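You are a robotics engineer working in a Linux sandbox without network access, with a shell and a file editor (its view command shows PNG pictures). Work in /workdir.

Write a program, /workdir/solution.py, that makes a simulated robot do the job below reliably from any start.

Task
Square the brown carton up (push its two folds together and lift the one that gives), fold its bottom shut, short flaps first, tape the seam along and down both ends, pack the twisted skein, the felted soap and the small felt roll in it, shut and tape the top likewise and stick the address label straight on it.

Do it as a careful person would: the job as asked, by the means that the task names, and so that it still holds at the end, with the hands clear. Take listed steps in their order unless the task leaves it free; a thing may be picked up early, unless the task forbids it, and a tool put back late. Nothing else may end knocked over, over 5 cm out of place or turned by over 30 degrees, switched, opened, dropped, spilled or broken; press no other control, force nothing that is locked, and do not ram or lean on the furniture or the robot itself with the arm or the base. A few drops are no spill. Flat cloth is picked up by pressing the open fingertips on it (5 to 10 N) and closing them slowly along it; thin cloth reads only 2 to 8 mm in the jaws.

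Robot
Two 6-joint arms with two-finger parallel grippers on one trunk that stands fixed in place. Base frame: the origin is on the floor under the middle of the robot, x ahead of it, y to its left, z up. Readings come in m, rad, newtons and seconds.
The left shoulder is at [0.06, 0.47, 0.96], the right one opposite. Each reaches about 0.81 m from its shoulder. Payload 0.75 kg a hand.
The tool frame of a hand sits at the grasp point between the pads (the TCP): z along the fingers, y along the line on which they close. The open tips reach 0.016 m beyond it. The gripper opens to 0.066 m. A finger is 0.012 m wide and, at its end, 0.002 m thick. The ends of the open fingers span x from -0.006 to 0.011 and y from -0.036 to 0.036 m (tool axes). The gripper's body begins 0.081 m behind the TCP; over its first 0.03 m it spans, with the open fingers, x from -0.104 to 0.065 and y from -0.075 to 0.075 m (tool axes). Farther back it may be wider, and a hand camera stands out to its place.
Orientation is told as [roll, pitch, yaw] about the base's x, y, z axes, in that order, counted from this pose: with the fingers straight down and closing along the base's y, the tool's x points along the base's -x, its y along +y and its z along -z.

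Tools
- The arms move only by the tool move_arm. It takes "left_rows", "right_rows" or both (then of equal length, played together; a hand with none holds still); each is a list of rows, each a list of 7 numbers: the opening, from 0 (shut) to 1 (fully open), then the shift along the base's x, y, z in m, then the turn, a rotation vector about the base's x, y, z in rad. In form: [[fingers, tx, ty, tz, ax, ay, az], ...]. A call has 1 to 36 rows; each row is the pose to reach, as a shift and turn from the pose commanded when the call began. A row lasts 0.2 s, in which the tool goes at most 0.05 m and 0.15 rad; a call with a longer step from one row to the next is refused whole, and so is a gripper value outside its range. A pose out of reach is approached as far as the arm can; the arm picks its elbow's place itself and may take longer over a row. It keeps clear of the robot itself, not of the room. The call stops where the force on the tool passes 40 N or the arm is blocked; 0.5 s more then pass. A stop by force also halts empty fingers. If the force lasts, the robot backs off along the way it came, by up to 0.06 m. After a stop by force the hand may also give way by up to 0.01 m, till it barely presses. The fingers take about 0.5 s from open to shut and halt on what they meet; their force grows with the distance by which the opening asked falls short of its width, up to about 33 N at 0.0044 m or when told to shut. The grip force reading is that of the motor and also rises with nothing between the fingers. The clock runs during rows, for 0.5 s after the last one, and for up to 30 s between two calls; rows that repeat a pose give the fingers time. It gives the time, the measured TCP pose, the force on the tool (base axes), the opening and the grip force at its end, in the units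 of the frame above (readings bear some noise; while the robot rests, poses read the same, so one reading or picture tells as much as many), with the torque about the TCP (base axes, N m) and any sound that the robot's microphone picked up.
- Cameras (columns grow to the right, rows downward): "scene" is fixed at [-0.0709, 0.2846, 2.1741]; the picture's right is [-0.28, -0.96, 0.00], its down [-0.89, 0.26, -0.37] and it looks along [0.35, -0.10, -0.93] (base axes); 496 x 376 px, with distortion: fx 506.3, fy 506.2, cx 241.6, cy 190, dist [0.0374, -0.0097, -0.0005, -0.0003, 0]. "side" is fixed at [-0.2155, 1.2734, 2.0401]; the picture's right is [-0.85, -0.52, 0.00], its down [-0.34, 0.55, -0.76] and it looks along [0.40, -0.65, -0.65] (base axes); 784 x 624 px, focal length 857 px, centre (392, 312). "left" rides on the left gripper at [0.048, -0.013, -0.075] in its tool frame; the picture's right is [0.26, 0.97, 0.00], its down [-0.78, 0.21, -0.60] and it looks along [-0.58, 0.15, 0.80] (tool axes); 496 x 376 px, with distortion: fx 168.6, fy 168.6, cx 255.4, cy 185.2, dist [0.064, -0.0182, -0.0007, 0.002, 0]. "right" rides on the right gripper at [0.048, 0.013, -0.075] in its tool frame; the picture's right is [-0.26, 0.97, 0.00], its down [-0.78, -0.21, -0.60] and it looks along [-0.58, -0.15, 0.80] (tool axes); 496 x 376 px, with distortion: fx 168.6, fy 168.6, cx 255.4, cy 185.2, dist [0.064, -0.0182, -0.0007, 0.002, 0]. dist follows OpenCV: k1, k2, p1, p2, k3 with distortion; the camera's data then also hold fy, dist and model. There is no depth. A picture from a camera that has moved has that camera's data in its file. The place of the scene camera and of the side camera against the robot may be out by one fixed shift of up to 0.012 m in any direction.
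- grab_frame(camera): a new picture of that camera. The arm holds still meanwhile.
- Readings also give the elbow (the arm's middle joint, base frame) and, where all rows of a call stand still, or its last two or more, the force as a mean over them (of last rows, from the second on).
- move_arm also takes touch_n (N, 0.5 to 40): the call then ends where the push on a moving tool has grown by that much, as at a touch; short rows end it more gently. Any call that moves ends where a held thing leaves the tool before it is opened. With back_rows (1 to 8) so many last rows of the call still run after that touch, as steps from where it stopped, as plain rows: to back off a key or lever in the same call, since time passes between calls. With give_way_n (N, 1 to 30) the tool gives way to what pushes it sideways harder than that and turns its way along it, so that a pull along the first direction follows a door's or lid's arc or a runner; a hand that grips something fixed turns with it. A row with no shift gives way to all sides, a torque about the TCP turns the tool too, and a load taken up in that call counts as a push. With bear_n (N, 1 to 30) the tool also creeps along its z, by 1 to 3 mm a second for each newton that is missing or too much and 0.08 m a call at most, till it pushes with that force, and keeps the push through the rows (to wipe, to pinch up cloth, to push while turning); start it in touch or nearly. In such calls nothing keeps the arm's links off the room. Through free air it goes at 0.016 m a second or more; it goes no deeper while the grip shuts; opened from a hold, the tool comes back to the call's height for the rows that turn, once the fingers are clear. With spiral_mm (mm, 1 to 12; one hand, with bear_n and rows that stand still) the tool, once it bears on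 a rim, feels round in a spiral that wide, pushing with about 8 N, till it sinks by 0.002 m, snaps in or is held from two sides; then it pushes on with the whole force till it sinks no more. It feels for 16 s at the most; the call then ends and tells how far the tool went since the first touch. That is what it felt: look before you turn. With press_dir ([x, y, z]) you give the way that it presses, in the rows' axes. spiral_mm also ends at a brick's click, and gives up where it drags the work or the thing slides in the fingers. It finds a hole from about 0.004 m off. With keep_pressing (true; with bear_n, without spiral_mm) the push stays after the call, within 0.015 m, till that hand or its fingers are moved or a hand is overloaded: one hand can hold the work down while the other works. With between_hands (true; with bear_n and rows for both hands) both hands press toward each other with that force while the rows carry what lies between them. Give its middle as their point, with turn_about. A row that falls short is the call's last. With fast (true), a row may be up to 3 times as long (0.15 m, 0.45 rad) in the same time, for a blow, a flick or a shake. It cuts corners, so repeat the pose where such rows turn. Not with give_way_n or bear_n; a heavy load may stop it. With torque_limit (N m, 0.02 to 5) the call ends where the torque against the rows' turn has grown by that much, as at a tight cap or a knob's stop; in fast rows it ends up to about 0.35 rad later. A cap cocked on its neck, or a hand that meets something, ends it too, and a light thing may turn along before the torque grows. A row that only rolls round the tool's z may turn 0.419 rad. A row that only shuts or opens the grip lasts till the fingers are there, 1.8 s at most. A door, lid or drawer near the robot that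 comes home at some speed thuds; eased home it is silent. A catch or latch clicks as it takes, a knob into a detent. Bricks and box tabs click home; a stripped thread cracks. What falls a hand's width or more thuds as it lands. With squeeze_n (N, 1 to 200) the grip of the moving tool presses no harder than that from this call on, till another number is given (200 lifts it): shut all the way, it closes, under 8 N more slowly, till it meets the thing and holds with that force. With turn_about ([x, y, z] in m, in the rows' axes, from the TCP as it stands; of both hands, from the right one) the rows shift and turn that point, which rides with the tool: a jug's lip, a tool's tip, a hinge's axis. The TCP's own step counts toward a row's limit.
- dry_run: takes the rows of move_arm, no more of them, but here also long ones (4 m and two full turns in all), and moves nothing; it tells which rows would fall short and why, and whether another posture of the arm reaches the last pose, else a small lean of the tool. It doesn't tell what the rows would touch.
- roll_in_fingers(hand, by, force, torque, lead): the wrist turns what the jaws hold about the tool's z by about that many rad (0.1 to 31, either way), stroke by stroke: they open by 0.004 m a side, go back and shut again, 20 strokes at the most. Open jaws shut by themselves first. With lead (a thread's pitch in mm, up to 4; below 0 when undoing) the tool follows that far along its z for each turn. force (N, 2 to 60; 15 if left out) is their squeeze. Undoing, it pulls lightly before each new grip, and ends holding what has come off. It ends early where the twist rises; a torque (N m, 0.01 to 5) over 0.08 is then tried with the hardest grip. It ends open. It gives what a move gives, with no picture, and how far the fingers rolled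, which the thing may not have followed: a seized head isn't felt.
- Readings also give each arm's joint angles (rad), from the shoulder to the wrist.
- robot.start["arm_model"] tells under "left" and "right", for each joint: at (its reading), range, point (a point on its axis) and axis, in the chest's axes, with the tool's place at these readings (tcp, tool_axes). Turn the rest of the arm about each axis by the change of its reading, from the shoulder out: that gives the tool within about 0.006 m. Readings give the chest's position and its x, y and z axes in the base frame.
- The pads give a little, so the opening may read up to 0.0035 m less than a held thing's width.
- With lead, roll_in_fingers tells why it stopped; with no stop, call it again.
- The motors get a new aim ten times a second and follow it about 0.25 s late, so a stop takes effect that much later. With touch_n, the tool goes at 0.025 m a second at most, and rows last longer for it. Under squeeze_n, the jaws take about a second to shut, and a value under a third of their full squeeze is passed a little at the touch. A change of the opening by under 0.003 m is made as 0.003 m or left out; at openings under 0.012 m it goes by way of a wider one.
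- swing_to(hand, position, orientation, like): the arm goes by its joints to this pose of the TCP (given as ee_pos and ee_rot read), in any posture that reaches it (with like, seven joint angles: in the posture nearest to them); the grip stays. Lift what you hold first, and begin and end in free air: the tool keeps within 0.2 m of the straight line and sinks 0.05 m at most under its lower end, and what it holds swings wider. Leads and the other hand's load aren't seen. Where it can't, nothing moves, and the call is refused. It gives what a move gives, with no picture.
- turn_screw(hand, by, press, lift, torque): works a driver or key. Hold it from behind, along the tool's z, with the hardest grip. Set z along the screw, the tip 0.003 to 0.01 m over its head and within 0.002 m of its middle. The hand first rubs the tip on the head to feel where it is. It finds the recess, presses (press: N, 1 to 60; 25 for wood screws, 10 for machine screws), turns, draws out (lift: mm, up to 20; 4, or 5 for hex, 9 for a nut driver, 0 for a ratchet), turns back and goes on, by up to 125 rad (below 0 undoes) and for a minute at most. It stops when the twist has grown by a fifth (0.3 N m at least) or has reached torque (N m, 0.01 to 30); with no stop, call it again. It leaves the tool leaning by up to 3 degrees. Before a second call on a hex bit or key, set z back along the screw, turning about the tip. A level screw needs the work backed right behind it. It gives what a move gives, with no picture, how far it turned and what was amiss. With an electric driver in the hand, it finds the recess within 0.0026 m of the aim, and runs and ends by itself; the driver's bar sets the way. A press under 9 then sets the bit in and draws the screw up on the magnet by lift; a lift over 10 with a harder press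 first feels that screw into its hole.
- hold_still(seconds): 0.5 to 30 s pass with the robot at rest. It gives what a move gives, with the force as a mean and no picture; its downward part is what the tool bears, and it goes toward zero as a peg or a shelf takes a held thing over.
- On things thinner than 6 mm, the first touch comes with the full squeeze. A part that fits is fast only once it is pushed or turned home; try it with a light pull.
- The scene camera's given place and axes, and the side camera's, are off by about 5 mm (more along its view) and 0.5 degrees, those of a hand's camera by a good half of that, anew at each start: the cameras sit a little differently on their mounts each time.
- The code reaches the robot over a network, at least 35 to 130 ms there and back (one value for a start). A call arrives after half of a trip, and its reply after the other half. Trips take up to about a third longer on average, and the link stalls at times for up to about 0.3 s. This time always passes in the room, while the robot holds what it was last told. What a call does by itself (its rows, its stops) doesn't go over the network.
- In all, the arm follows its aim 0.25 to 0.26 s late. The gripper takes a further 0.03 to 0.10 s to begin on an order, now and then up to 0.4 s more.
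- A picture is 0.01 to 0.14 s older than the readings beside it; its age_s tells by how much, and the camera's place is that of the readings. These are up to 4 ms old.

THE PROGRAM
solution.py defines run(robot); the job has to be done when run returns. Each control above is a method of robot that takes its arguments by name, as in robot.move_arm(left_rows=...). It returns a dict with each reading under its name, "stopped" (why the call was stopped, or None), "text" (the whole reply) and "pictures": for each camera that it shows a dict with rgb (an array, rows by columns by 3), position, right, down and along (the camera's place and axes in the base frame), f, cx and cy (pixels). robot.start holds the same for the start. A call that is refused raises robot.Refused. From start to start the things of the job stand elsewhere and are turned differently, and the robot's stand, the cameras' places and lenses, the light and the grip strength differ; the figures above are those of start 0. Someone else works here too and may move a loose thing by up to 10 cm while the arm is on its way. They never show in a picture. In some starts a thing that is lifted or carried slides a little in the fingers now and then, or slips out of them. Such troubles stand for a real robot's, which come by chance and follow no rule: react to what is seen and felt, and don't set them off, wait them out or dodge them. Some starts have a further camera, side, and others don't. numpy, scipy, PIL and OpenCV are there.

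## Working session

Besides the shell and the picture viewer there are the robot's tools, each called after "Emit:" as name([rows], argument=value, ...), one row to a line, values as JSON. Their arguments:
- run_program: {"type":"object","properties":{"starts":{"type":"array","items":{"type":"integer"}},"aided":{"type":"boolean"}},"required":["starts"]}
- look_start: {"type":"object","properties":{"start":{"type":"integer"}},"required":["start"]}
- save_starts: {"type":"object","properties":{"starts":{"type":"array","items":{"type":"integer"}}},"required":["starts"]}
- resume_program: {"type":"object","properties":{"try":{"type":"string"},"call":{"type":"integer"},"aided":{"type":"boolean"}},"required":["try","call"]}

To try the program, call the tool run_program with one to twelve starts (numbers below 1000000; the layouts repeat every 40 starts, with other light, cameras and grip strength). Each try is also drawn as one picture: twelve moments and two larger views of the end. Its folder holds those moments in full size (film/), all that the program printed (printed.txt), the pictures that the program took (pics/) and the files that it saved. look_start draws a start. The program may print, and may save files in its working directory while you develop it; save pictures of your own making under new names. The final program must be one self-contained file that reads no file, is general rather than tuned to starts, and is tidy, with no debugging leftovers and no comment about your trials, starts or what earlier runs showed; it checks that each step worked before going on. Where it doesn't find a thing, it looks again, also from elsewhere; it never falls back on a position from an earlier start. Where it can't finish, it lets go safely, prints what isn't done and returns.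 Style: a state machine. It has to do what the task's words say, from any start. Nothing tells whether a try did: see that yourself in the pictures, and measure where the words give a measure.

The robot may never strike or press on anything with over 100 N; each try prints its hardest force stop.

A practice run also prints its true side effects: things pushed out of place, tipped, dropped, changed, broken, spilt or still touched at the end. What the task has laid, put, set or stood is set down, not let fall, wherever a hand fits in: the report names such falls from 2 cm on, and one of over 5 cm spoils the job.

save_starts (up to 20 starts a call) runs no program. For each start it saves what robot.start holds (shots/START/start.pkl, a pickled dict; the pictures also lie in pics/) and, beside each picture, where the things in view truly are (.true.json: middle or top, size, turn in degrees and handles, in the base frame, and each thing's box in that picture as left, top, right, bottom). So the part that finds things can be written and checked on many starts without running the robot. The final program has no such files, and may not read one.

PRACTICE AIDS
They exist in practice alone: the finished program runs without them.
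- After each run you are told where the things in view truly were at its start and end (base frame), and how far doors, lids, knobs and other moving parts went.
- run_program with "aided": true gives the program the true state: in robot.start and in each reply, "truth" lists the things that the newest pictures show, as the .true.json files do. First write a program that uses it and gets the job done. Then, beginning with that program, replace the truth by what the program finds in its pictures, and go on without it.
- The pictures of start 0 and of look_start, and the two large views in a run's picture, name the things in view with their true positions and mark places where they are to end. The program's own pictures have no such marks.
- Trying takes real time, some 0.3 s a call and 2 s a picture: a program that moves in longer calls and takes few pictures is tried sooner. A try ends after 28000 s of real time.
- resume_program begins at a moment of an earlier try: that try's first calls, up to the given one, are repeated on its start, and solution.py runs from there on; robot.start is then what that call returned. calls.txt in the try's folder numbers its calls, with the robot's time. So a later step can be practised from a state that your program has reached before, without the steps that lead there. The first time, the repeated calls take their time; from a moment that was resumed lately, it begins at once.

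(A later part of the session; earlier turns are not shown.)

```bash
cd /workdir; sed -n 1,520p dev/src/c_job.py
```

```text
# ---------------------------------------------------------------- the job

TRIES = 12
# Angles of flaps from upright, inward. A short flap only passes between long flaps that are ajar.
AJAR, HALF_SHUT, SHUT = -6.0, 25.0, 87.0
GUN_WEIGHT = 3.5 * Z
# The way of the gun's roller, in stretches of points: toward the far end, up from the top, pitch of the gun, push
# toward the far end and push down.
TO_THE_WALL = [[(0.145, 0.04, -98), (0.14, -0.036, -82)]]
UP_THE_WALL = [[(0.119, -0.036, -79, -8)],
               [(0.119, -0.018, -82, -8), (0.119, 0.002, -90, -7.5)]]
ONTO_THE_TOP = [[(0.119, 0.009, -102, -6.5), (0.115, 0.017, -112, -3), (0.095, 0.014, -116, 0, 2.5)],
                [(0.067, 0.012, -116, 0, 7.5)],
                [(0.03, 0.012, -110, 0, 7.5)]]
ALONG_THE_TOP = [[(0.0, 0.012, -110, 0, 7.5), (-0.03, 0.012, -115, 0, 7.5)],
                 [(-0.06, 0.012, -125, 0, 7.5), (-0.08, 0.012, -135, 0, 7.5)],
                 [(-0.105, 0.012, -146, 0, 7.5), (-0.134, 0.006, -155, 0, 2.5), (-0.132, 0.0, -162)]]
DOWN_THE_WALL = [[(-0.126, -0.007, -162)], [(-0.119, -0.007, -162, 2)], [(-0.119, -0.009, -162, 4)], [(-0.119, -0.011, -162, 6)],
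                 [(-0.119, -0.028, -158, 6)], [(-0.119, -0.052, -152, 6)]]
EFFORTS = 1.0, 1.12, 1.25, 1.4
# The things to pack and where each is laid: from the carton's middle toward its far end and to the left, and the height
# from which it is lowered by feel. They keep to the near end, so that the far flap has room to be creased.
ITEMS = {"skein": (-0.025, -0.034, 0.043), "soap": (-0.025, 0.029, 0.05), "roll": (-0.033, -0.007, 0.057)}
SIZES = {"skein": (0.15, 0.038, 0.037), "roll": (0.13, 0.037, 0.038), "soap": (0.082, 0.054, 0.032)}
# Where the left hand looks from at first (x, y, z, heading, tilt, roll); the right hand mirrors it.
SURVEY = [(0.30, 0.42, 1.02, 0, 15, 0), (0.33, 0.45, 0.98, -50, 30, 0), (0.34, 0.33, 1.0, -60, 45, 50),
          (0.33, 0.22, 0.98, -30, 20, 90), (0.28, 0.18, 1.0, -20, 35, 0), (0.32, 0.17, 0.96, -50, 40, -60),
          (0.30, 0.20, 1.0, 20, 35, -40), (0.33, 0.30, 0.97, 40, 25, 0), (0.27, 0.33, 1.03, -15, 45, 0),
          (0.2, 0.27, 1.04, -10, 20, 0)]


def apart(a, b):
    """How far two places (x, y, yaw) differ, with a turn counted 0.1 m from its middle."""
    return norm(np.subtract(a[:2], b[:2])) + 0.1 * abs(math.radians(wrap(a[2] - b[2], 180)))


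def harder(stretches, effort):
    return [[(*point[:3], *(effort * push for push in point[3:])) for point in stretch] for stretch in stretches]


def footprint(name, place):
    """The blocks that a thing fills."""
    parts = {"gun": [((0.04, 0.0085), (0.104, 0.104, 0.058)), ((-0.09, -0.018), (0.13, 0.024, 0.046)), ((0.12, -0.035), (0.07, 0.06, 0.054))],
             "label": [((0.026, 0), (0.13, 0.12, 0.075))]}.get(name) or [((0, 0), SIZES[name])]
    return [block(level(place) + rot(Z, place[2]) @ vec(*middle, size[2] / 2), place[2], size) for middle, size in parts]


def sprawl(place, fingers=True):
    """Balls that fill the room which the flat carton, and the hands at its folds, take on the table."""
    spots = [(x, y, 0.012) for x in (-0.097, -0.04, 0.18, 0.237) for y in np.linspace(-0.113, 0.113, 7)]
    spots += [(-0.128, -0.02, 0.026), (-0.128, 0.02, 0.026), (ramp(place[1], 0.1, 0.15, -0.175, -0.128), 0, 0.022),
              (0.272, -0.01, 0.024), (0.272, 0.01, 0.024)] * fingers
    return np.array([(*(level(place, TABLE + 0.019) + rot(Z, place[2]) @ vec(x, y, 0)), radius) for x, y, radius in spots])


def lying(place, opening):
    """The carton that lies on a long wall at a place, with the short walls raised by an angle."""
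    return Carton("lying", *(place + 0.072 * cos(opening) * heading(place[2])), opening - 90)


class Job:
    """A state machine: each state does one step, checks it and names the next state."""

    def __init__(self, robot):
        self.hands = Hands(robot)
        self.L, self.R, self.eyes = self.hands.L, self.hands.R, Eyes(self.hands)
        self.go, self.solid = self.hands.go, self.hands.solid
        self.places, self.homes, self.flat, self.opening, self.carton, self.front = {}, {}, None, 0, None, 0.2
        self.visits, self.packed, self.taped, self.labelled = collections.Counter(), set(), set(), False
        self.maybe, self.goal, self.seat, self.label_grip, self.label_bite = [], None, None, None, 0.03

    def step(self, state):
        """Run one state and name the next."""
        self.visits[state] += 1
        if self.visits[state] > TRIES:
            return "give_up"
        try:
            return getattr(self, state)()
        except (Trouble, self.hands.robot.Refused) as trouble:
            print(f"{state}: {trouble}")
            return "done" if state == "give_up" else "recover"

    def next_step(self):
        """The step that the squared carton, as it was last seen, is ready for."""
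        pose, (far, left, near, right) = self.carton.pose, self.carton.flaps
        if pose in ("lying", "on end"):
            return "stand_up" if pose == "lying" else "set_upright"
        if pose in self.taped:
            return "tip_over" if pose == "bottom up" else "press_label" if self.label_on_top() is not None else "take_label"
        if self.to_pack:
            return "pick" if max(left, right) < -25 else "spread"
        if min(left, right) > 72:
            return "check_tape"
        if right > HALF_SHUT:
            return "shove" if self.astray else "fold_near" if abs(left) < 12 else "fold_right"
        if not -14 < left < (3 if pose == "upright" else 14):
            return "spread" if left > 0 else "gather"
        creased = far > SHUT - 4 * min(self.visits["crease_far"], 4) and self.visits["crease_far"] > self.visits["fold_right"]
        return "fold_near" if creased and near > 30 else "fold_short"

    @property
    def to_pack(self):
        return [name for name in ITEMS if name not in self.packed and self.carton.pose == "upright"]

    # ------------------------------------------------------------ mishaps

    def put_back(self, arm):
        """Set the thing in this hand down at its home."""
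        name = arm.holds
        place, way = self.homes[name]
        if name == "gun":
            way = [(p - axes @ (self.seat[0] + self.seat[1] @ HANDLE), axes) for p, axes in way]
        self.hands.enter(arm, [(0.0,)], lambda: way)
        self.go({arm: [way[1], (way[2][0] + 0.002 * Z, None, None, 0.3 * GUN_WEIGHT * (name == "gun"))]}, step=0.009)
        self.hands.jaws([arm], 1, NONE)
        self.note(name, place)
        self.go({arm: way[0]})

    def free_hands(self):
        """Set down what the hands hold, but for the label, and back them off. What has slipped out is sought below."""
        for arm in (self.R, self.L):
            if arm.holds in self.homes and arm.width < 0.012:
                self.places[arm.holds], arm.holds = level(arm.p, self.places[arm.holds][2]), None
            if arm.holds == "carton":
                self.hands.lower(arm, 0.06 * (arm.width > 0.001))
            if arm.holds == "carton" or not arm.holds and arm.width > 0.001:
                self.let_go(arm)
            if arm.holds == "gun":
                self.go({arm: (arm.aim[0] + 0.03 * unit(level(arm.p + arm.R @ self.roller - self.carton.top, 0)), None, None, GUN_WEIGHT)}, step=0.008)
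            back = 0.08 * level(arm.shoulder - arm.p, 0) + np.clip(1.1 - arm.p[2], 0.0, 0.12) * Z
            self.go({arm: (arm.aim[0] + back, None, None, NONE)}, step=0.015)
            self.hands.settle(arm, within=0.006)
            if arm.holds in self.homes:
                self.put_back(arm)

    def recover(self):
        self.free_hands()
        return "survey" if not self.carton else "inspect_lying" if self.carton.pose == "lying" and not self.maybe else "inspect"

    def give_up(self):
        steps = {"square the carton up": self.opening > 72, "shut and tape its bottom": "bottom up" in self.taped,
                 **{f"pack the {name}": name in self.packed for name in ITEMS},
                 "shut and tape its top": "upright" in self.taped, "stick the label on straight": self.labelled}
        print("Not done:", ", ".join(step for step, done in steps.items() if not done))
        self.free_hands()
        return "done"

    # ------------------------------------------------------------ looking

    def lookout(self, arm, target, bearing=105, rise=42, away=0.27):
        """A pose from which the hand's camera has a target clear of the fingers."""
        toward = bearing * arm.side
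        return target + away * (cos(rise) * heading(toward) + sin(rise) * Z), lean(toward + 180, 78 - rise), 1, NONE

    def note(self, name, place):
        self.places[name], self.solid[name] = place, footprint(name, place)

    def locate(self, name, arm):
        """Find a thing anew: from where the hand is, else from other sides. Tells whether it lay as it was thought to."""
        old, views = self.places[name], [self.eyes.look(arm), self.eyes.look()]
        for bearing in (None, 130, 175, 90):
            if bearing:
                self.hands.travel({arm: self.lookout(arm, level(old), -bearing, 55, 0.3)})
                views = views[-2:] + [self.eyes.look(arm), self.eyes.look()]
            place, score = spot(name, views, old, 0.25 if bearing else 0.13)
            if score > 0.45:
                self.note(name, level(place, old[2] + wrap(place[2] - old[2], 180)))
                return not bearing and apart(old, place) < 0.015
        raise Trouble(f"the {name} is not to be seen")

    def lies_before(self, arm, name):
        """Whether a hand that is close to a thing sees it in its place."""
        view, place = self.eyes.look(arm), self.places[name]
        if name == "label":
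            off, share = label_offset(view, place)
            return share > 0.45 and norm(off) < 0.02
        return apart(spot(name, [view], place, 0.13)[0], place) < 0.025

    def reach_for(self, arm, name, options, way_for):
        """Go to the second point of the best way to a thing, and see at both points that it still lies there. Gives that way."""
        for attempt in range(5):
            chosen = self.hands.enter(arm, options, way_for, [name])
            if self.locate(name, arm):
                way = way_for(*chosen)
                self.go({arm: way[1]}, free=True)
                if attempt > 1 or self.lies_before(arm, name):
                    return way
                self.go({arm: way[0]})
        raise Trouble(f"the {name} does not stay where it is seen")

    def taken(self, arm, name, way):
        """Note that a hand has taken a thing by this way; the tape gun keeps its first home."""
        arm.holds, self.solid[name] = name, []
        if name in ITEMS or name not in self.homes:
            self.homes[name] = self.places[name], [pose[:2] for pose in way]

    def watch(self, *arms, flaps=()):
        """Find the carton anew, and the angles of these flaps; these arms are free to go and look."""
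        for bearing, span, least in ((105, 0.13, 0.72), (135, 0.13, 0.68), (80, 0.24, 0.64)):
            if arms:
                self.hands.travel({arm: self.lookout(arm, self.carton.middle + 0.03 * Z, bearing, 51, 0.29) for arm in arms})
            numbers, share, carton = find_carton([self.carton] + self.maybe, self.eyes.look_all(), flaps, span)
            if share > least:
                carton.numbers = numbers
                self.carton, self.solid["carton"], self.maybe = carton, carton.blocks(), []
                return
        raise Trouble("the carton does not show as it should")

    def confirm(self):
        """Make sure that nobody has moved the carton while a hand was on its way."""
        numbers, share, carton = find_carton([self.carton], self.eyes.look_all(), (), 0.13)
        if share > 0.68 and apart(numbers, carton.numbers) > 0.015:
            carton.numbers = numbers
            raise Trouble("the carton has been moved")

    def inspect(self):
        """Look at the squared carton with the free hands, and name the step that it is ready for."""
        loose = self.carton.pose in {"bottom up", "upright"} - self.taped
        self.watch(*(arm for arm in (self.L, self.R) if not arm.holds), flaps=FLAPS * loose)
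        return self.next_step()

    def watch_lying(self, wide=0.132):
        """Find the lying carton anew, flat or opened by some angle; tells whether it shows."""
        views = self.eyes.look_all()

        def find(place, angle, span):
            if angle < 5:
                return *find_flat(views, place, span, min(40, 8 + 230 * span)), 0
            numbers, share = lying(place, angle).fit(views, span)
            return numbers[:3] + 0.072 * sin(numbers[3]) * heading(numbers[2]), share, 90 + numbers[3]

        others = sorted((a for a in (0, 12, 26, 42, 58, 74, 88) if abs(a - self.opening) > 5), key=lambda a: abs(a - self.opening))
        for angle, span in [(self.opening, 0.024), (self.opening, wide)] + [(a, wide) for a in others]:
            place, share, angle = find(self.flat, angle, span)
            if share > 0.6:
                place, share, angle = find(place, angle, 0.006)
            if share > 0.72:
                self.flat, self.opening, self.carton = place, angle, lying(place, angle)
                self.solid["carton"] = self.carton.blocks() if angle else []
                return True
        return False

    def lies_still(self):
        place, opening = self.flat, self.opening
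        return self.watch_lying() and apart(place, self.flat) < 0.008 and abs(opening - self.opening) < 6

    def inspect_lying(self):
        """Look at the lying carton with both hands, and name the step that it is ready for."""
        middle = level(self.flat, TABLE + 0.07 * sin(self.opening)) + 0.07 * cos(self.opening) * heading(self.flat[2])
        for bearing, away, wide in ((125, 0.27, 0.132), (100, 0.33, 0.25)):
            self.hands.travel({arm: self.lookout(arm, middle, bearing, away=away) for arm in (self.L, self.R)})
            if self.watch_lying(wide):
                return "make_room" if self.opening < 14 else "flatten" if self.opening < 72 else "stand_up"
        raise Trouble("the lying carton is not to be seen")

    def survey(self):
        """Look round with both hands, calibrate on what is seen and find the things."""
        self.solid["back"], views = [between((0.5, -1, 0), (1, 1, 1.04))], []
        for x, y, z, toward, tilt, roll in SURVEY:
            self.hands.travel({arm: (vec(x, y * arm.side, z), lean(toward * arm.side, tilt, roll * arm.side), 1)
                               for arm in (self.L, self.R)})
            views += [self.eyes.look(self.L), self.eyes.look(self.R)]
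        views.append(self.eyes.look())
        self.flat, share = self.eyes.calibrate(views)
        if share < 0.55:
            return "survey"
        self.front = table_front(views)
        self.solid["back"] = [between((self.front + 0.35, -0.02, 0), (1, 0.7, 1.04)), between((self.front + 0.49, -1, 0), (1, 1, 1.1))]
        for name in PARTS:
            side = 1 if name in ITEMS else -1
            place, score = spot(name, [v for v in views if not v.arm or v.arm.side == side], (self.front + 0.2, 0.36 * side), 0.3)
            if score < 0.4:
                return "survey"
            self.note(name, place)
        self.carton = lying(self.flat, 0)
        return "make_room"

    # ------------------------------------------------------------ squaring the carton

    def berth(self, yaw, wish, nearest=0.36, high=0.18):
        """A place for the standing carton at the table's front, as near to the y wished for as other things allow."""
        x = max(nearest, self.front + 0.03 + 0.05 * abs(cos(yaw)) + 0.025 * abs(sin(yaw)))
        rim = np.array([rot(Z, yaw) @ vec(a, b, 0.03) for a in np.linspace(-0.105, 0.105, 5) for b in (-0.07, 0, 0.07)])
        things = [b for name in ITEMS for b in self.solid.get(name, [])]
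        hand = self.R.balls(*self.to_handle(25, 0)[-1])

        def cost(y):
            balls = np.column_stack([rim + vec(x, y, TABLE), np.full(len(rim), 0.045)])
            walls = block((x, y, TABLE), yaw, (LONG + 0.03, SHORT + 0.03, 2 * high))
            return abs(y - wish) + 8 * overlap(balls, self.solid["gun"]) + 5 * overlap(balls, things) + 8 * overlap(hand, [walls])

        return vec(x, min(np.arange(-0.08, 0.12, 0.005), key=cost), yaw)

    def taping_berth(self):
        """With the seam across the right arm, the gun reaches both of its ends."""
        yaw, wish = ramp(self.front, 0.29, 0.37, -24, -31), ramp(self.front, 0.29, 0.37, 0.015, -0.01)
        x, y, _ = self.berth(yaw, wish, 0.385 if self.carton.pose == "upright" else 0.36)
        return vec(x, y, yaw + 35 * (y - wish))

    @property
    def astray(self):
        return apart(self.carton.numbers, self.taping_berth()) > 0.035 + 0.01 * self.visits["shove"]

    @property
    def packing_y(self):
        """The farther off the table is, the nearer to the left arm the carton is packed."""
        return ramp(self.front, 0.28, 0.38, 0.04, 0.09)

    def crowding(self, place, fingers=True):
        """How much the flat carton would run into other things at this place."""
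        balls = sprawl(place, fingers)
        return overlap(balls, self.solid["gun"]) + 0.5 * overlap(balls, [b for name in ITEMS for b in self.solid[name]])

    def hindrance(self, name, place):
        """How much a thing to pack would be in the way at this place: of squaring, or of the hand beside the open carton."""
        return overlap(sprawl(self.goal), footprint(name, place)) + max(0.0, self.packing_y + 0.21 - place[1])

    def make_room(self):
        """Choose where both hands get at the flat carton's folds, and name what has to be done first."""
        def cost(place):
            fold = level(place) + 0.26 * heading(place[2])
            return (10 * self.crowding(place) + 3 * max(0.0, abs(place[0] - x - 0.01) - 0.02) + max(0.0, abs(place[1] - 0.12) - 0.04)
                    + 4 * max(0.0, norm(fold - level(self.R.shoulder)) - 0.58) + 0.004 * max(0.0, abs(place[2] + 86) - 8)
                    + 0.3 * apart(place, self.flat) + 5 * self.crowding((place + self.flat) / 2, False))

        x = max(0.37, self.front + 0.07)
        best = min((vec(x + dx, self.flat[1] + dy, yaw) for dx in (-0.015, 0, 0.02, 0.04)
                    for dy in np.arange(-0.1, 0.061, 0.01) for yaw in range(-102, -69, 6)), key=cost)
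        stays = cost(self.flat) < cost(best) + 0.07 * (1 + self.visits["slide"])
        self.goal = self.flat if stays else best
        if self.visits["clear"] < 5 and any(self.hindrance(name, self.places[name]) > 0.004 for name in ITEMS):
            return "clear"
        return "square" if stays else "slide"

    def clear(self):
        """Lay the thing that is most in the way aside."""
        L, name = self.L, max(ITEMS, key=lambda name: self.hindrance(name, self.places[name]))
        others = [b for other in ITEMS if other != name for b in self.solid[other]]

        def dislike(place):
            spots = [(k * SIZES[name][0], 0) for k in (-0.4, 0.4)] + [(0, -0.022), (0, 0.022)]
            room = np.array([(*(level(place, TABLE + 0.019) + rot(Z, place[2]) @ vec(x, y, 0)), 0.04) for x, y in spots])
            return 60 * (overlap(room, others) + self.hindrance(name, place - 0.025 * Y)) + apart(place, self.places[name])

        def down(*place):
            return [(level(place, L.aim[0][2] + z), rot(Z, place[2] - azimuth(-L.aim[1][:, 0])) @ L.aim[1]) for z in (0.06, 0.025, 0)]

        if self.grasp(name):
            leftmost = max(0.39, *(self.places[other][1] for other in ITEMS))
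            places = [vec(x, y, yaw) for x in np.arange(max(0.31, self.front + 0.08), self.front + 0.26, 0.02)
                      for y in np.arange(leftmost, 0.25, -0.015) for yaw in (-25, 0, 25)]
            place = self.hands.choose(L, [(dislike(place), *place) for place in places], down)[0]
            self.homes[name] = vec(*place), down(*place)
            self.go({L: (L.aim[0] + 0.06 * Z,)}, step=0.015)
            self.put_back(L)
        return "make_room"

    def slide(self):
        """Drag the flat carton to its goal under two fingertips."""
        start, goal = self.flat, self.goal

        def drag(along, toward, tilt):
            R, places = lean(toward, tilt), [start + (goal - start) * k for k in (0, 0.5, 1)]
            way = [tip_at(level(p, TABLE + 0.007) + along * heading(p[2]), rot(Z, p[2] - start[2]) @ R, 1,
                          4 * units(level(p - start, 0)) - 6 * Z) for p in places]
            return [(way[0][0] + 0.06 * Z, R, 1, NONE)] + way + [(way[-1][0] + 0.1 * Z, way[-1][1], 1, NONE)]

        options = {arm: [(5 * abs(along - 0.07) + 0.02 * tilt, along, azimuth(level(start) + along * heading(start[2]) - arm.shoulder), tilt)
                         for along in (-0.03, 0.02, 0.07, 0.12, 0.17) for tilt in (0, 6, 12)] for arm in (self.L, self.R)}
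        arm = min(options, key=lambda arm: self.hands.choose(arm, options[arm], drag)[2])
        way = drag(*self.hands.enter(arm, options[arm], drag))
        if self.lies_still():
            self.go({arm: way[1:-1]}, step=0.01)
            self.go({arm: (arm.p + 0.08 * Z, None, None, NONE)})
            self.flat = goal
        return "inspect_lying"

    def square(self):
        """Push the two folds together, lift the right one, and bend the walls well over so that they spring back square."""
        L, R, yaw = self.L, self.R, self.flat[2]
        e, shift = heading(yaw), np.clip(self.flat[1] - 0.05, 0.05, 0.12)
        left, right = level(self.flat) - 0.128 * e, level(self.flat) + 0.268 * e

        def both(up, inward=0.0, force=0.0):
            return {L: tip_at(left + inward * e + up * Z, lean(yaw, 4), 0.6, force * e),
                    R: tip_at(right - inward * e + up * Z, lean(yaw + 180, 14), 0, -force * e)}

        def lifted(angles, effort=1.0):
            ways = {L: [], R: []}
            for angle in angles:
                slide, force = ramp(angle, 30, 90, 0, 1), effort * np.interp(angle, [0, 10, 30, 60, 90], [17, 15, 10, 7, 6])
                arc = SHORT * ((cos(angle) - 1) * e + sin(angle) * Z)
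                ways[L].append(tip_at(left + slide * (shift * e + 0.008 * Z), lean(yaw, ramp(angle, 14, 85, 4, 52)), None, force * e))
                ways[R].append(tip_at(right + slide * (shift * e - 0.025 * Z) + arc, lean(yaw + 180, ramp(angle, 40, 90, 14, 0)), None, -force * e))
            return ways

        def over(angle, force):
            return tip_at(top + 0.125 * (cos(angle) * e + (sin(angle) - 1) * Z),
                          lean(yaw + 160, ramp(angle, 100, 140, 0, 25), -20), None, force * (-4 * e - 10 * Z))

        self.hands.travel({arm: (p, axes, 1) for arm, (p, axes, *_) in both(0.09).items()})
        if not self.lies_still():
            return "inspect_lying"
        self.go(both(0.015), step=0.02, free=True)
        self.hands.settle(L, R, within=0.003)
        self.go(both(-0.006), step=0.005)
        left[2], right[2] = L.tip[2] + 0.0028, R.tip[2] + 0.003
        self.go(both(0.0), step=0.005)
        self.hands.creep(both(0.0, 0.018), 4)
        self.go(both(0.0, 0.02, 2), step=0.005)
        left, right = L.tip, R.tip
        self.go(lifted([0]), step=0.005)
        span = norm(L.tip - R.tip)
        self.go(lifted([2, 4, 6, 8, 10, 14, 18, 22, 26, 30]), step=0.006)
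        if not 0.004 < span - norm(L.tip - R.tip) < 0.03:
            self.go(lifted([20, 10, 4], 0.4), step=0.01)
            self.go({arm: [(arm.p + k * 0.02 * e + 0.005 * Z, None, None, NONE), (arm.p + k * 0.04 * e + 0.09 * Z,)]
                     for arm, k in ((L, -1), (R, 1))})
            return "inspect_lying"
        self.go(lifted(range(40, 91, 10)), step=0.01)
        self.flat, self.opening, top = self.flat + shift * e, 84, R.tip - 0.004 * Z
        self.go({R: tip_at(top, R.aim[1], None, -5 * e - 10 * Z)}, step=0.005)
        self.go({L: [tip_at(L.tip + 0.05 * Z - 0.03 * e, L.aim[1], None, NONE), tip_at(left + 0.19 * Z - 0.1 * e, lean(yaw, 13))]})
        self.go({R: [over(angle, ramp(angle, 90, 120, 1, 0.3)) for angle in range(95, 151, 5)]}, step=0.01)
        self.go({R: [over(angle, 0) for angle in range(150, 99, -10)] + [(top + 0.06 * Z,), (top + 0.1 * Z + 0.02 * e,)]}, step=0.02)
        self.solid["carton"] = lying(self.flat, self.opening).blocks()
        return "inspect_lying"

    def flatten(self):
        """Press a carton that is only ajar flat again, to begin anew."""
        e, axes = heading(self.flat[2]), lean(self.flat[2] + 180, 10)
        way = [tip_at(level(self.flat, TABLE + 0.004) + (0.05 + SHORT * cos(angle)) * e + SHORT * sin(angle) * Z, axes, 1, -5 * Z)
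               for angle in np.linspace(self.opening, 0, 8)]
        self.hands.travel({self.R: (way[0][0] + 0.04 * Z, axes, 1)})
        self.go({self.R: way + [(way[-1][0] + 0.1 * Z, axes, 1, NONE)]}, step=0.015)
        self.opening = 8
        return "inspect_lying"

    # ------------------------------------------------------------ holding the carton by a flap

    def pinch(self, arm, flap, options, onward=lambda p, R, *more: []):
        """Take hold of a flap. Options: dislike, along, tilt, roll and what more the way onward needs. Gives that way."""
        def way(along, tilt, roll, *more):
            p, R = self.carton.pinched(flap, self.carton.flaps[flap], along, tilt, roll)
            off = self.carton.pinched(flap, self.carton.flaps[flap], along, tilt, roll, 0.11)[0]
            poses = [(off - 0.02 * R[:, 2], R, 1, NONE), (p, R)] + onward(p, R, *more)
            return poses + [self.withdrawn(*poses[-1])]

        chosen = self.hands.enter(arm, options, way)
        poses = way(*chosen)
        self.confirm()
        self.go({arm: poses[1]}, step=0.015)
        self.hands.jaws([arm], 0)
        if not 0.001 < arm.width < 0.009:
            raise Trouble("no flap is between the fingers")
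        arm.holds = "carton"
        return poses[2:-1], *chosen[3:]

    @staticmethod
    def withdrawn(p, R):
        return p - 0.035 * R[:, 2] + 0.025 * Z, R

    def let_go(self, *arms):
        self.hands.jaws(arms, 1, NONE)
        self.go({arm: self.withdrawn(*arm.aim) for arm in arms})

    def swing(self, p, R, after, heights, sense=1):
        """The way of a hand that holds the carton while this turns into another pose; heights are those of its middle."""
        start, axis = self.carton, sense * rotvec(after.attitude @ self.carton.attitude.T)
        way = []
        for k, height in zip(np.linspace(0, 1, len(heights)), heights):
            Q = rot(Z, start.yaw + k * (after.yaw - start.yaw)) @ turn(k * axis) @ rot(Z, -start.yaw)
            way.append((level(start.middle + k * (after.middle - start.middle), TABLE + height) + Q @ (p - start.middle), Q @ R))
        return way

    def expect(self, after):
        """The carton is about to be moved; till it is seen again, it may also be as it was."""
        self.carton, self.solid["carton"], self.maybe = after, after.blocks(), [self.carton]

    def set_down(self, arm, way, after):
        self.expect(after)
        self.go({arm: way[:-1]}, step=0.025)
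        self.go({arm: (*way[-1], None, -2 * Z)}, step=0.01)

    def carry(self, arm, place):
        """Slide the carton, which this hand holds, to a place."""
        after, lift = self.carton.at(place), self.carton.lift
        self.set_down(arm, self.swing(*arm.aim, after, (lift + 0.004, lift + 0.01, lift + 0.01, lift + 0.01, lift + 0.008, lift)), after)

    def stand_up(self):
        """Take a short bottom flap and stand the carton on its other end."""
        goals = {yaw: Carton("bottom up", *self.berth(yaw, 0.03), self.carton.numbers[3]) for yaw in (-85, -70, -55)}

        def onward(p, R, yaw):
            return self.swing(p, R, goals[yaw], (0.074, 0.13, 0.17, 0.18, 0.185, 0.175, 0.16, 0.1215))

        options = [(0.01 * abs(tilt - 45) + 0.01 * abs(yaw + 85) + 5 * abs(along + 0.015), along, tilt, roll, yaw)
                   for along in (-0.015, -0.04) for tilt in (30, 45, 55) for roll in (0, 180) for yaw in goals]
        way, yaw = self.pinch(self.L, NEAR, options, onward)
        self.set_down(self.L, way, goals[yaw])
        self.let_go(self.L)
        return self.inspect()

    # ------------------------------------------------------------ shutting an end

    def hold(self, arm, along, place):
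        """Take the right long flap toward one end, raise it upright, slide the carton to a place, and press it down."""
        carton, after = self.carton, Carton(self.carton.pose, *place)

        def onward(p, axes, *grasp):
            raised = [carton.pinched(RIGHT, angle, *grasp) for angle in np.linspace(carton.flaps[RIGHT], AJAR, 4)]
            return raised + self.swing(*raised[-1], after, [after.lift] * 3)

        grasps = [(along, -np.sign(along) * tilt, roll) for tilt in (0, 10, 20, 30, 42) for roll in (0, 180)]
        way, *_ = self.pinch(arm, RIGHT, [(0.02 * abs(abs(grasp[1]) - 20), *grasp, *grasp) for grasp in grasps], onward)
        self.go({arm: [(*pose, None, -2 * Z) for pose in way[:4]]}, step=0.012)
        carton.flaps[RIGHT] = AJAR
        if apart(after.numbers, carton.numbers) > 0.025:
```

```bash
cd /workdir; sed -n 520,800p dev/src/c_job.py
```

```text
        if apart(after.numbers, carton.numbers) > 0.025:
            self.carry(arm, place)
        self.go({arm: (None, None, None, -4 * Z)})
        self.watch(self.hands.other(arm))

    def push_short(self, flap, angles, aside, tilt, grip, force):
        """The way of two fingertips on a short flap, so far to the left of its middle."""
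        inward, left = self.carton.crease(flap)[2], heading(self.carton.yaw + 90)
        axes = lean(azimuth(inward), tilt)
        arc = [tip_at(self.carton.on_flap(flap, angle, 0.05, 0.003) + aside * left, axes, grip, force * (cos(angle) * inward - sin(angle) * Z))
               for angle in angles]
        return [(arc[0][0] - 0.06 * inward + 0.02 * Z, axes, grip, NONE), (arc[0][0] - 0.025 * inward, axes)] + arc

    def true_up(self):
        """Take a short flap in each hand, and bring the walls square while the carton slides to lie between the arms."""
        after, grasps = Carton(self.carton.pose, *self.berth(-80, 0.02)), {}

        def onward(flap, *grasp):
            stages = [Carton(after.pose, *numbers) for numbers in np.linspace(self.carton.numbers[:4], after.numbers[:4], 5)]
            return [stage.pinched(flap, 0, *grasp) for stage in stages] + [after.pinched(flap, 8, *grasp)]

        for arm, flap, side in ((self.L, NEAR, -1), (self.R, FAR, 1)):
            options = [(0.02 * abs(tilt - 10), *grasp, flap, *grasp) for tilt in (-10, 0, 10, 20, 30, 42)
                       for grasp in [(0.025 * side, tilt * side, 90 - 90 * side)]]
            _, *grasps[arm] = self.pinch(arm, flap, options, lambda p, R, *grasp: onward(*grasp))
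            if arm is self.L and self.carton.yaw > -32:
                self.carry(arm, after.numbers[:3])
                self.watch(self.R)
        ways = {arm: onward(*grasp) for arm, grasp in grasps.items()}
        after.flaps[:] = self.carton.flaps
        self.expect(after)
        self.go({arm: [(*pose, None, -1.5 * Z) for pose in way] for arm, way in ways.items()}, step=0.012)
        self.hands.jaws(ways, 0.45, NONE)

    def fold_short(self):
        """Push both short flaps in at once, so that the pushes cancel."""
        def push(flap):
            inward, way = carton.crease(flap)[2], []
            for angle in range(0, 101, 10):
                axes = rot(np.cross(inward, Z), ramp(angle, 0, 60, 5, 25)) @ lean(carton.yaw + 90, 10)
                point = carton.on_flap(flap, angle, 0.052, 0.002) + 0.025 * heading(carton.yaw + 90)
                way.append(tip_at(point + 0.015 * axes[:, 1] * np.sign(axes[:, 1] @ inward), axes, 0.45,
                                  ramp(angle, 0, 30, 0, 4) * (cos(angle) * inward - sin(angle) * Z)))
            return way

        fresh = max(self.carton.flaps[[FAR, NEAR]]) < 14
        if fresh:
            self.true_up()
        carton = self.carton
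        ways = {self.L: push(NEAR), self.R: push(FAR)}
        if not fresh:
            self.hands.travel({arm: (way[0][0] + 0.05 * Z, *way[0][1:]) for arm, way in ways.items()})
            self.confirm()
        self.go(ways, step=0.01)
        carton.flaps[[FAR, NEAR]] = 60, 100
        self.leave_flap(self.R, FAR)
        self.watch(flaps=[FAR])
        if carton.flaps[FAR] > 40:
            return "crease_far"
        self.leave_flap(self.L, NEAR)
        self.inspect()
        return "spread"

    def leave_flap(self, arm, flap):
        inward = self.carton.crease(flap)[2]
        self.go({arm: [(arm.aim[0] + up * Z - out * inward, None, None, NONE) for up, out in ((0.055, 0.03), (0.1, 0.1))]}, step=0.02)

    def crease_far(self):
        """Pinch the far flap well down toward its wall, so that it stays shut by itself."""
        R, carton = self.R, self.carton
        middle, _, inward, _ = carton.crease(FAR)

        def press(tilt):
            return [tip_at(middle + (inside - 0.036) * inward + 0.028 * heading(carton.yaw + 90) + z * Z, lean(carton.yaw + 90, tilt), 1)
                    for inside, z in ((0.03, 0.11), (0.035, 0.05), (0.046, 0.015), (0.046, -0.006), (0.042, -0.028))]

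        way = press(*self.hands.enter(R, [(0.02 * tilt, tilt) for tilt in (6, 12, 18, 26)], press, ["carton"]))
        self.go({R: way[1]}, free=True)
        self.go({R: way[2:]}, step=0.01)
        self.go({R: [(R.aim[0] - 0.002 * inward, None, grip) for grip in (0.8, 0.6, 0.4)]})
        self.hands.jaws([R], 0.19 if self.visits["crease_far"] == 1 else 0)
        self.hands.jaws([R], 1)
        self.go({R: way[0]}, step=0.02)
        self.leave_flap(self.L, NEAR)
        carton.flaps[[FAR, NEAR]] = 100, 60
        return self.inspect()

    def fold_near(self):
        """Slide the carton to where it is taped; there one finger keeps the near flap down and the other backs the left wall."""
        L, R = self.L, self.R
        if self.carton.flaps[RIGHT] <= HALF_SHUT:
            self.hold(R, -0.035, self.taping_berth())
        carton, seam, left = self.carton, heading(self.carton.yaw), heading(self.carton.yaw + 90)
        way = self.push_short(NEAR, np.linspace(25, 102, 7), 0.077, 35, 1, 2.5)
        self.hands.travel({L: (way[0][0] - 0.02 * seam, *way[0][1:])})
        self.go({L: (way[1][0] - 0.02 * seam,)}, free=True)
        self.go({L: way[2:] + [(way[-1][0] - 0.033 * (1 - grip) * left, None, grip) for grip in (0.85, 0.7, 0.55, 0.44)]}, step=0.01)
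        carton.flaps[NEAR] = 100
        self.let_go(R)
        self.watch(R)
        if norm(L.tip - carton.on_flap(NEAR, 100, 0.05) - 0.0585 * left) > 0.02:
            raise Trouble("the near flap has not gone down")
        return "fold_right"

    def fold_right(self):
        """Fold the right long flap over the short ones, pushing against the left hand."""
        L, R, carton = self.L, self.R, self.carton
        inward, angles = carton.crease(RIGHT)[2], np.linspace(min(0.0, carton.flaps[RIGHT]), 90, 10)

        def push(skew, tilt, roll):
            axes = lean(azimuth(inward) + skew, tilt, roll)
            shift = -0.027 * heading(carton.yaw) - 0.034 * axes[:, 1] * np.sign(axes[2, 1])
            arc = [tip_at(carton.on_flap(RIGHT, angle, ramp(angle, 45, 90, 0.056, 0.045), 0.004) + shift, axes, 1,
                          5 * cos(angle) * inward - np.interp(angle, [0, 45, 90], [2, 5, 12]) * Z) for angle in angles]
            return [(arc[0][0] - 0.05 * inward + 0.02 * Z, axes, 1), (arc[0][0] - 0.03 * inward, axes)] + arc

        options = [(0.02 * abs(skew) + 0.02 * abs(tilt - 45), skew, tilt, roll) for skew in (0, 12, 24) for tilt in (35, 45, 55) for roll in (90, -90)]
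        way = push(*self.hands.enter(R, options, push))
        self.go({R: way[1]}, free=True)
        self.go({R: way[2:], L: [(None, None, None, -4.5 * cos(angle) * inward - 2.5 * Z) for angle in angles]}, step=0.012)
        if R.p[2] > R.aim[0][2] + 0.012:
            self.go({R: way[-3:] + way[-1:] * 8}, step=0.006)
        carton.flaps[RIGHT], before = 90, carton.numbers.copy()
        self.watch()
        if R.p[2] > R.aim[0][2] + 0.012 or apart(before, carton.numbers) > 0.03:
            raise Trouble("the right flap has not gone down")
        return "fold_left"

    def fold_left(self):
        """Fold the left long flap, and hold both long flaps down with the left hand."""
        L, R, carton = self.L, self.R, self.carton
        inward, axes = carton.crease(LEFT)[2], lean(carton.yaw, 35)

        def straddle(angle):
            grip = ramp(angle, 60, 90, 1, 0.8)
            point = carton.on_flap(LEFT, angle, ramp(angle, 0, 90, 0.055, 0.048), 0.0025) - 0.072 * heading(carton.yaw)
            return tip_at(point + 0.033 * grip * inward, axes, grip,
                          ramp(angle, 0, 20, 0, 6) * cos(angle) * inward - np.interp(angle, [0, 60, 90], [0, 6, 16]) * Z)

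        way = [straddle(angle) for angle in (-40, -25, 0, 10, 20, 30, 45, 55, 65, 75, 85, 90) if angle > min(carton.flaps[LEFT], 90) - 15]
        if norm(L.tip - carton.top) > 0.12:
            self.hands.travel({L: (way[0][0] + 0.04 * Z, axes, 1, NONE)})
        else:
            self.go({L: [(L.aim[0] + 0.025 * Z - 0.004 * inward, None, None, NONE), (L.aim[0] + 0.05 * Z - 0.006 * inward, axes, 1)]}, step=0.015)
        self.go({L: way}, step=0.01)
        self.go({R: [(R.p + 0.03 * Z, None, None, NONE), (R.p + 0.08 * Z + 0.06 * inward,)]})
        carton.flaps[:] = 90
        self.watch(R, flaps=[LEFT, RIGHT])
        if min(carton.flaps[[LEFT, RIGHT]]) < 40 or abs(L.tip[2] - carton.top[2]) > 0.009 or self.astray:
            raise Trouble("the long flaps have not gone down as they should")
        return "take_gun"

    # ------------------------------------------------------------ taping

    def to_handle(self, tilt, skew):
        """The way down to the tape gun's handle."""
        place = self.places["gun"]
        p, axes = level(place, TABLE + 0.029) + rot(Z, place[2]) @ HANDLE, lean(place[2] + skew, tilt, 180)
        return [(p + z * Z, axes, 1) for z in (0.13, 0.04, 0)]

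    def seat_cost(self, seat):
        return self.R.rate(self.taping(seat))[0]

    def take_gun(self):
        R = self.R
        options = [(self.seat_cost(gun_seat(tilt)) + 0.04 * abs(skew), tilt, skew) for tilt in range(25, 41, 5) for skew in (-6, -3, 0, 3, 6)]
        way = self.reach_for(R, "gun", options, self.to_handle)
        self.go({R: way[2]}, step=0.012)
        self.hands.jaws([R], 0)
        if not 0.018 < R.width < 0.026:
            self.let_go(R)
            return "take_gun"
        self.taken(R, "gun", way)
        self.seat = gun_seat(math.degrees(math.acos(-R.R[2, 2])))
        self.go({R: (*way[0][:2], None, GUN_WEIGHT)}, step=0.015)
        return "right_gun"

    def right_gun(self):
        """A gun that has sagged in the fingers shortens the reach: it is set right against the carton's side."""
        R, right = self.R, heading(self.carton.yaw - 90)
        best = min(map(gun_seat, range(25, 46, 5)), key=self.seat_cost)

        def way(x, pitch):
            poses = [(self.gun_pose(seat, x, z, pitch), off) for seat, z, off in
                     ((self.seat, 0.04, 0.14), (self.seat, -0.025, 0.125), (self.seat, -0.025, 0.103), (best, -0.025, 0.1), (best, -0.02, 0.125), (best, 0.05, 0.125))]
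            return [(p + off * right, *more) for (p, *more), off in poses]

        options = [(3 * abs(x - 0.04), x, pitch) for x in (0.0, 0.04, 0.08) for pitch in (-70, -90, -110, -130)]
        self.seat_gun()
        chosen = self.hands.enter(R, options, way)
        for _ in range(3):
            self.seat_gun()
            if self.seat_cost(self.seat) < self.seat_cost(best) + 0.35 or self.seat[1][2, 0] < best[1][2, 0] + 0.07:
                break
            self.go({R: way(*chosen)}, step=0.012, swing=0.06)
        return "tape"

    def seat_gun(self):
        """Look how the gun sits in the right hand."""
        if self.R.width < 0.012:
            raise Trouble("the tape gun is not in the hand")
        seat, share = find_held_gun(self.eyes.look(self.R), self.R.p, self.R.R)
        origin, axes = self.seat = seat if share > 0.72 else self.seat
        self.R.load = np.array([(*(origin + axes @ part), radius) for part, radius in
                                ((HUB, 0.058), (ROLLER - 0.02 * X, 0.035), (HANDLE - 0.09 * X, 0.018))])

    @property
    def roller(self):
        return self.seat[0] + self.seat[1] @ ROLLER

    @property
    def roller_at(self):
        """Where the roller is, from the middle of the carton's top and in its axes."""
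        return (self.R.p + self.R.R @ self.roller - self.carton.top) @ rot(Z, self.carton.yaw)

    def gun_pose(self, seat, x, z, pitch, forward=0.0, down=0.0):
        seam = heading(self.carton.yaw)
        nose, side = sin(pitch) * Z - cos(pitch) * seam, np.cross(seam, Z)
        axes = np.column_stack([nose, np.cross(side, nose), side]) @ seat[1].T
        return self.carton.top + x * seam + z * Z - axes @ (seat[0] + seat[1] @ ROLLER), axes, None, GUN_WEIGHT + forward * seam - down * Z

    def taping(self, seat):
        return [self.gun_pose(seat, *point) for point in sum(TO_THE_WALL + UP_THE_WALL + ONTO_THE_TOP + ALONG_THE_TOP + DOWN_THE_WALL, [])]

    def seat_under(self, push=0.0):
        """The gun twists in the fingers as it is pushed against a wall: its seat once that push has dropped to this."""
        now = self.R.push @ heading(self.carton.yaw)
        back = rot(Z, azimuth(self.seat[1][:, 0]) * (min(push / now, 1.0) - 1 if abs(now) > 1 else 0.0))
        return back @ self.seat[0], back @ self.seat[1]

    def roll_tape(self, stretches, *axes):
        """Lead the roller, steering it sideways and along these axes. Gives the number of rips heard as the tape unrolls."""
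        self.hands.heard = ""
        for stretch in stretches:
            self.seat_gun()
            self.go({self.R: [self.gun_pose(self.seat_under(*point[3:4]), *point) for point in stretch]}, step=0.007)
            for axis in (heading(self.carton.yaw + 90), *axes):
                self.R.steer(axis, self.roller)
        return self.hands.heard.count("rip")

    def start_tape(self):
        """Press the roller on the far wall, harder and harder till the tape takes, and roll it up. Tells whether it took."""
        self.roll_tape(TO_THE_WALL)
        for effort in EFFORTS:
            foot, climb = harder(UP_THE_WALL, effort)
            if self.roll_tape([foot]):
                break
        return self.roll_tape([climb] + ONTO_THE_TOP) >= 2

    def end_tape(self):
        """Roll down the near wall; again and harder where the tape does not take or the roller rides up over the edge."""
        for effort in EFFORTS:
            rips = 0
            for stretch in harder(DOWN_THE_WALL, effort):
                rips += self.roll_tape([stretch], Z)
                x, _, z = self.roller_at
                if x > -0.105 and z > -0.008:
                    break
            if rips >= 2 and z < -0.025:
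                return True
        return False

    def tear_tape(self):
        """Tip the gun onto its blade and lift it off, as far as the wrist can follow."""
        R, (x, _, z) = self.R, self.roller_at
        for less in (0, 12, 24, 36):
            way = [self.gun_pose(self.seat, 1.3 * x, z + 0.015, ramp(x, -0.12, 0.12, -130 - less / 2, -95)),
                   self.gun_pose(self.seat, 1.25 * x, z + 0.14, -110 + less * np.sign(x))]
            if R.strain(self.hands.sample(R, [R.aim] + way), R.aim_q) < 2:
                break
        self.go({R: way}, step=0.012)

    def steady(self):
        """Press the shut carton down with the left hand, beside the seam."""
        inward = self.carton.crease(LEFT)[2]

        def press(roll):
            point, axes = self.carton.top - 0.047 * inward + 0.015 * heading(self.carton.yaw), lean(azimuth(inward), 45, roll)
            return [tip_at(point + 0.05 * Z - 0.02 * inward, axes, 0, NONE), tip_at(point + 0.012 * Z, axes), tip_at(point, axes, 0, -12 * Z)]

        way = press(*self.hands.enter(self.L, [(0.0, roll) for roll in (90, -90)], press))
```

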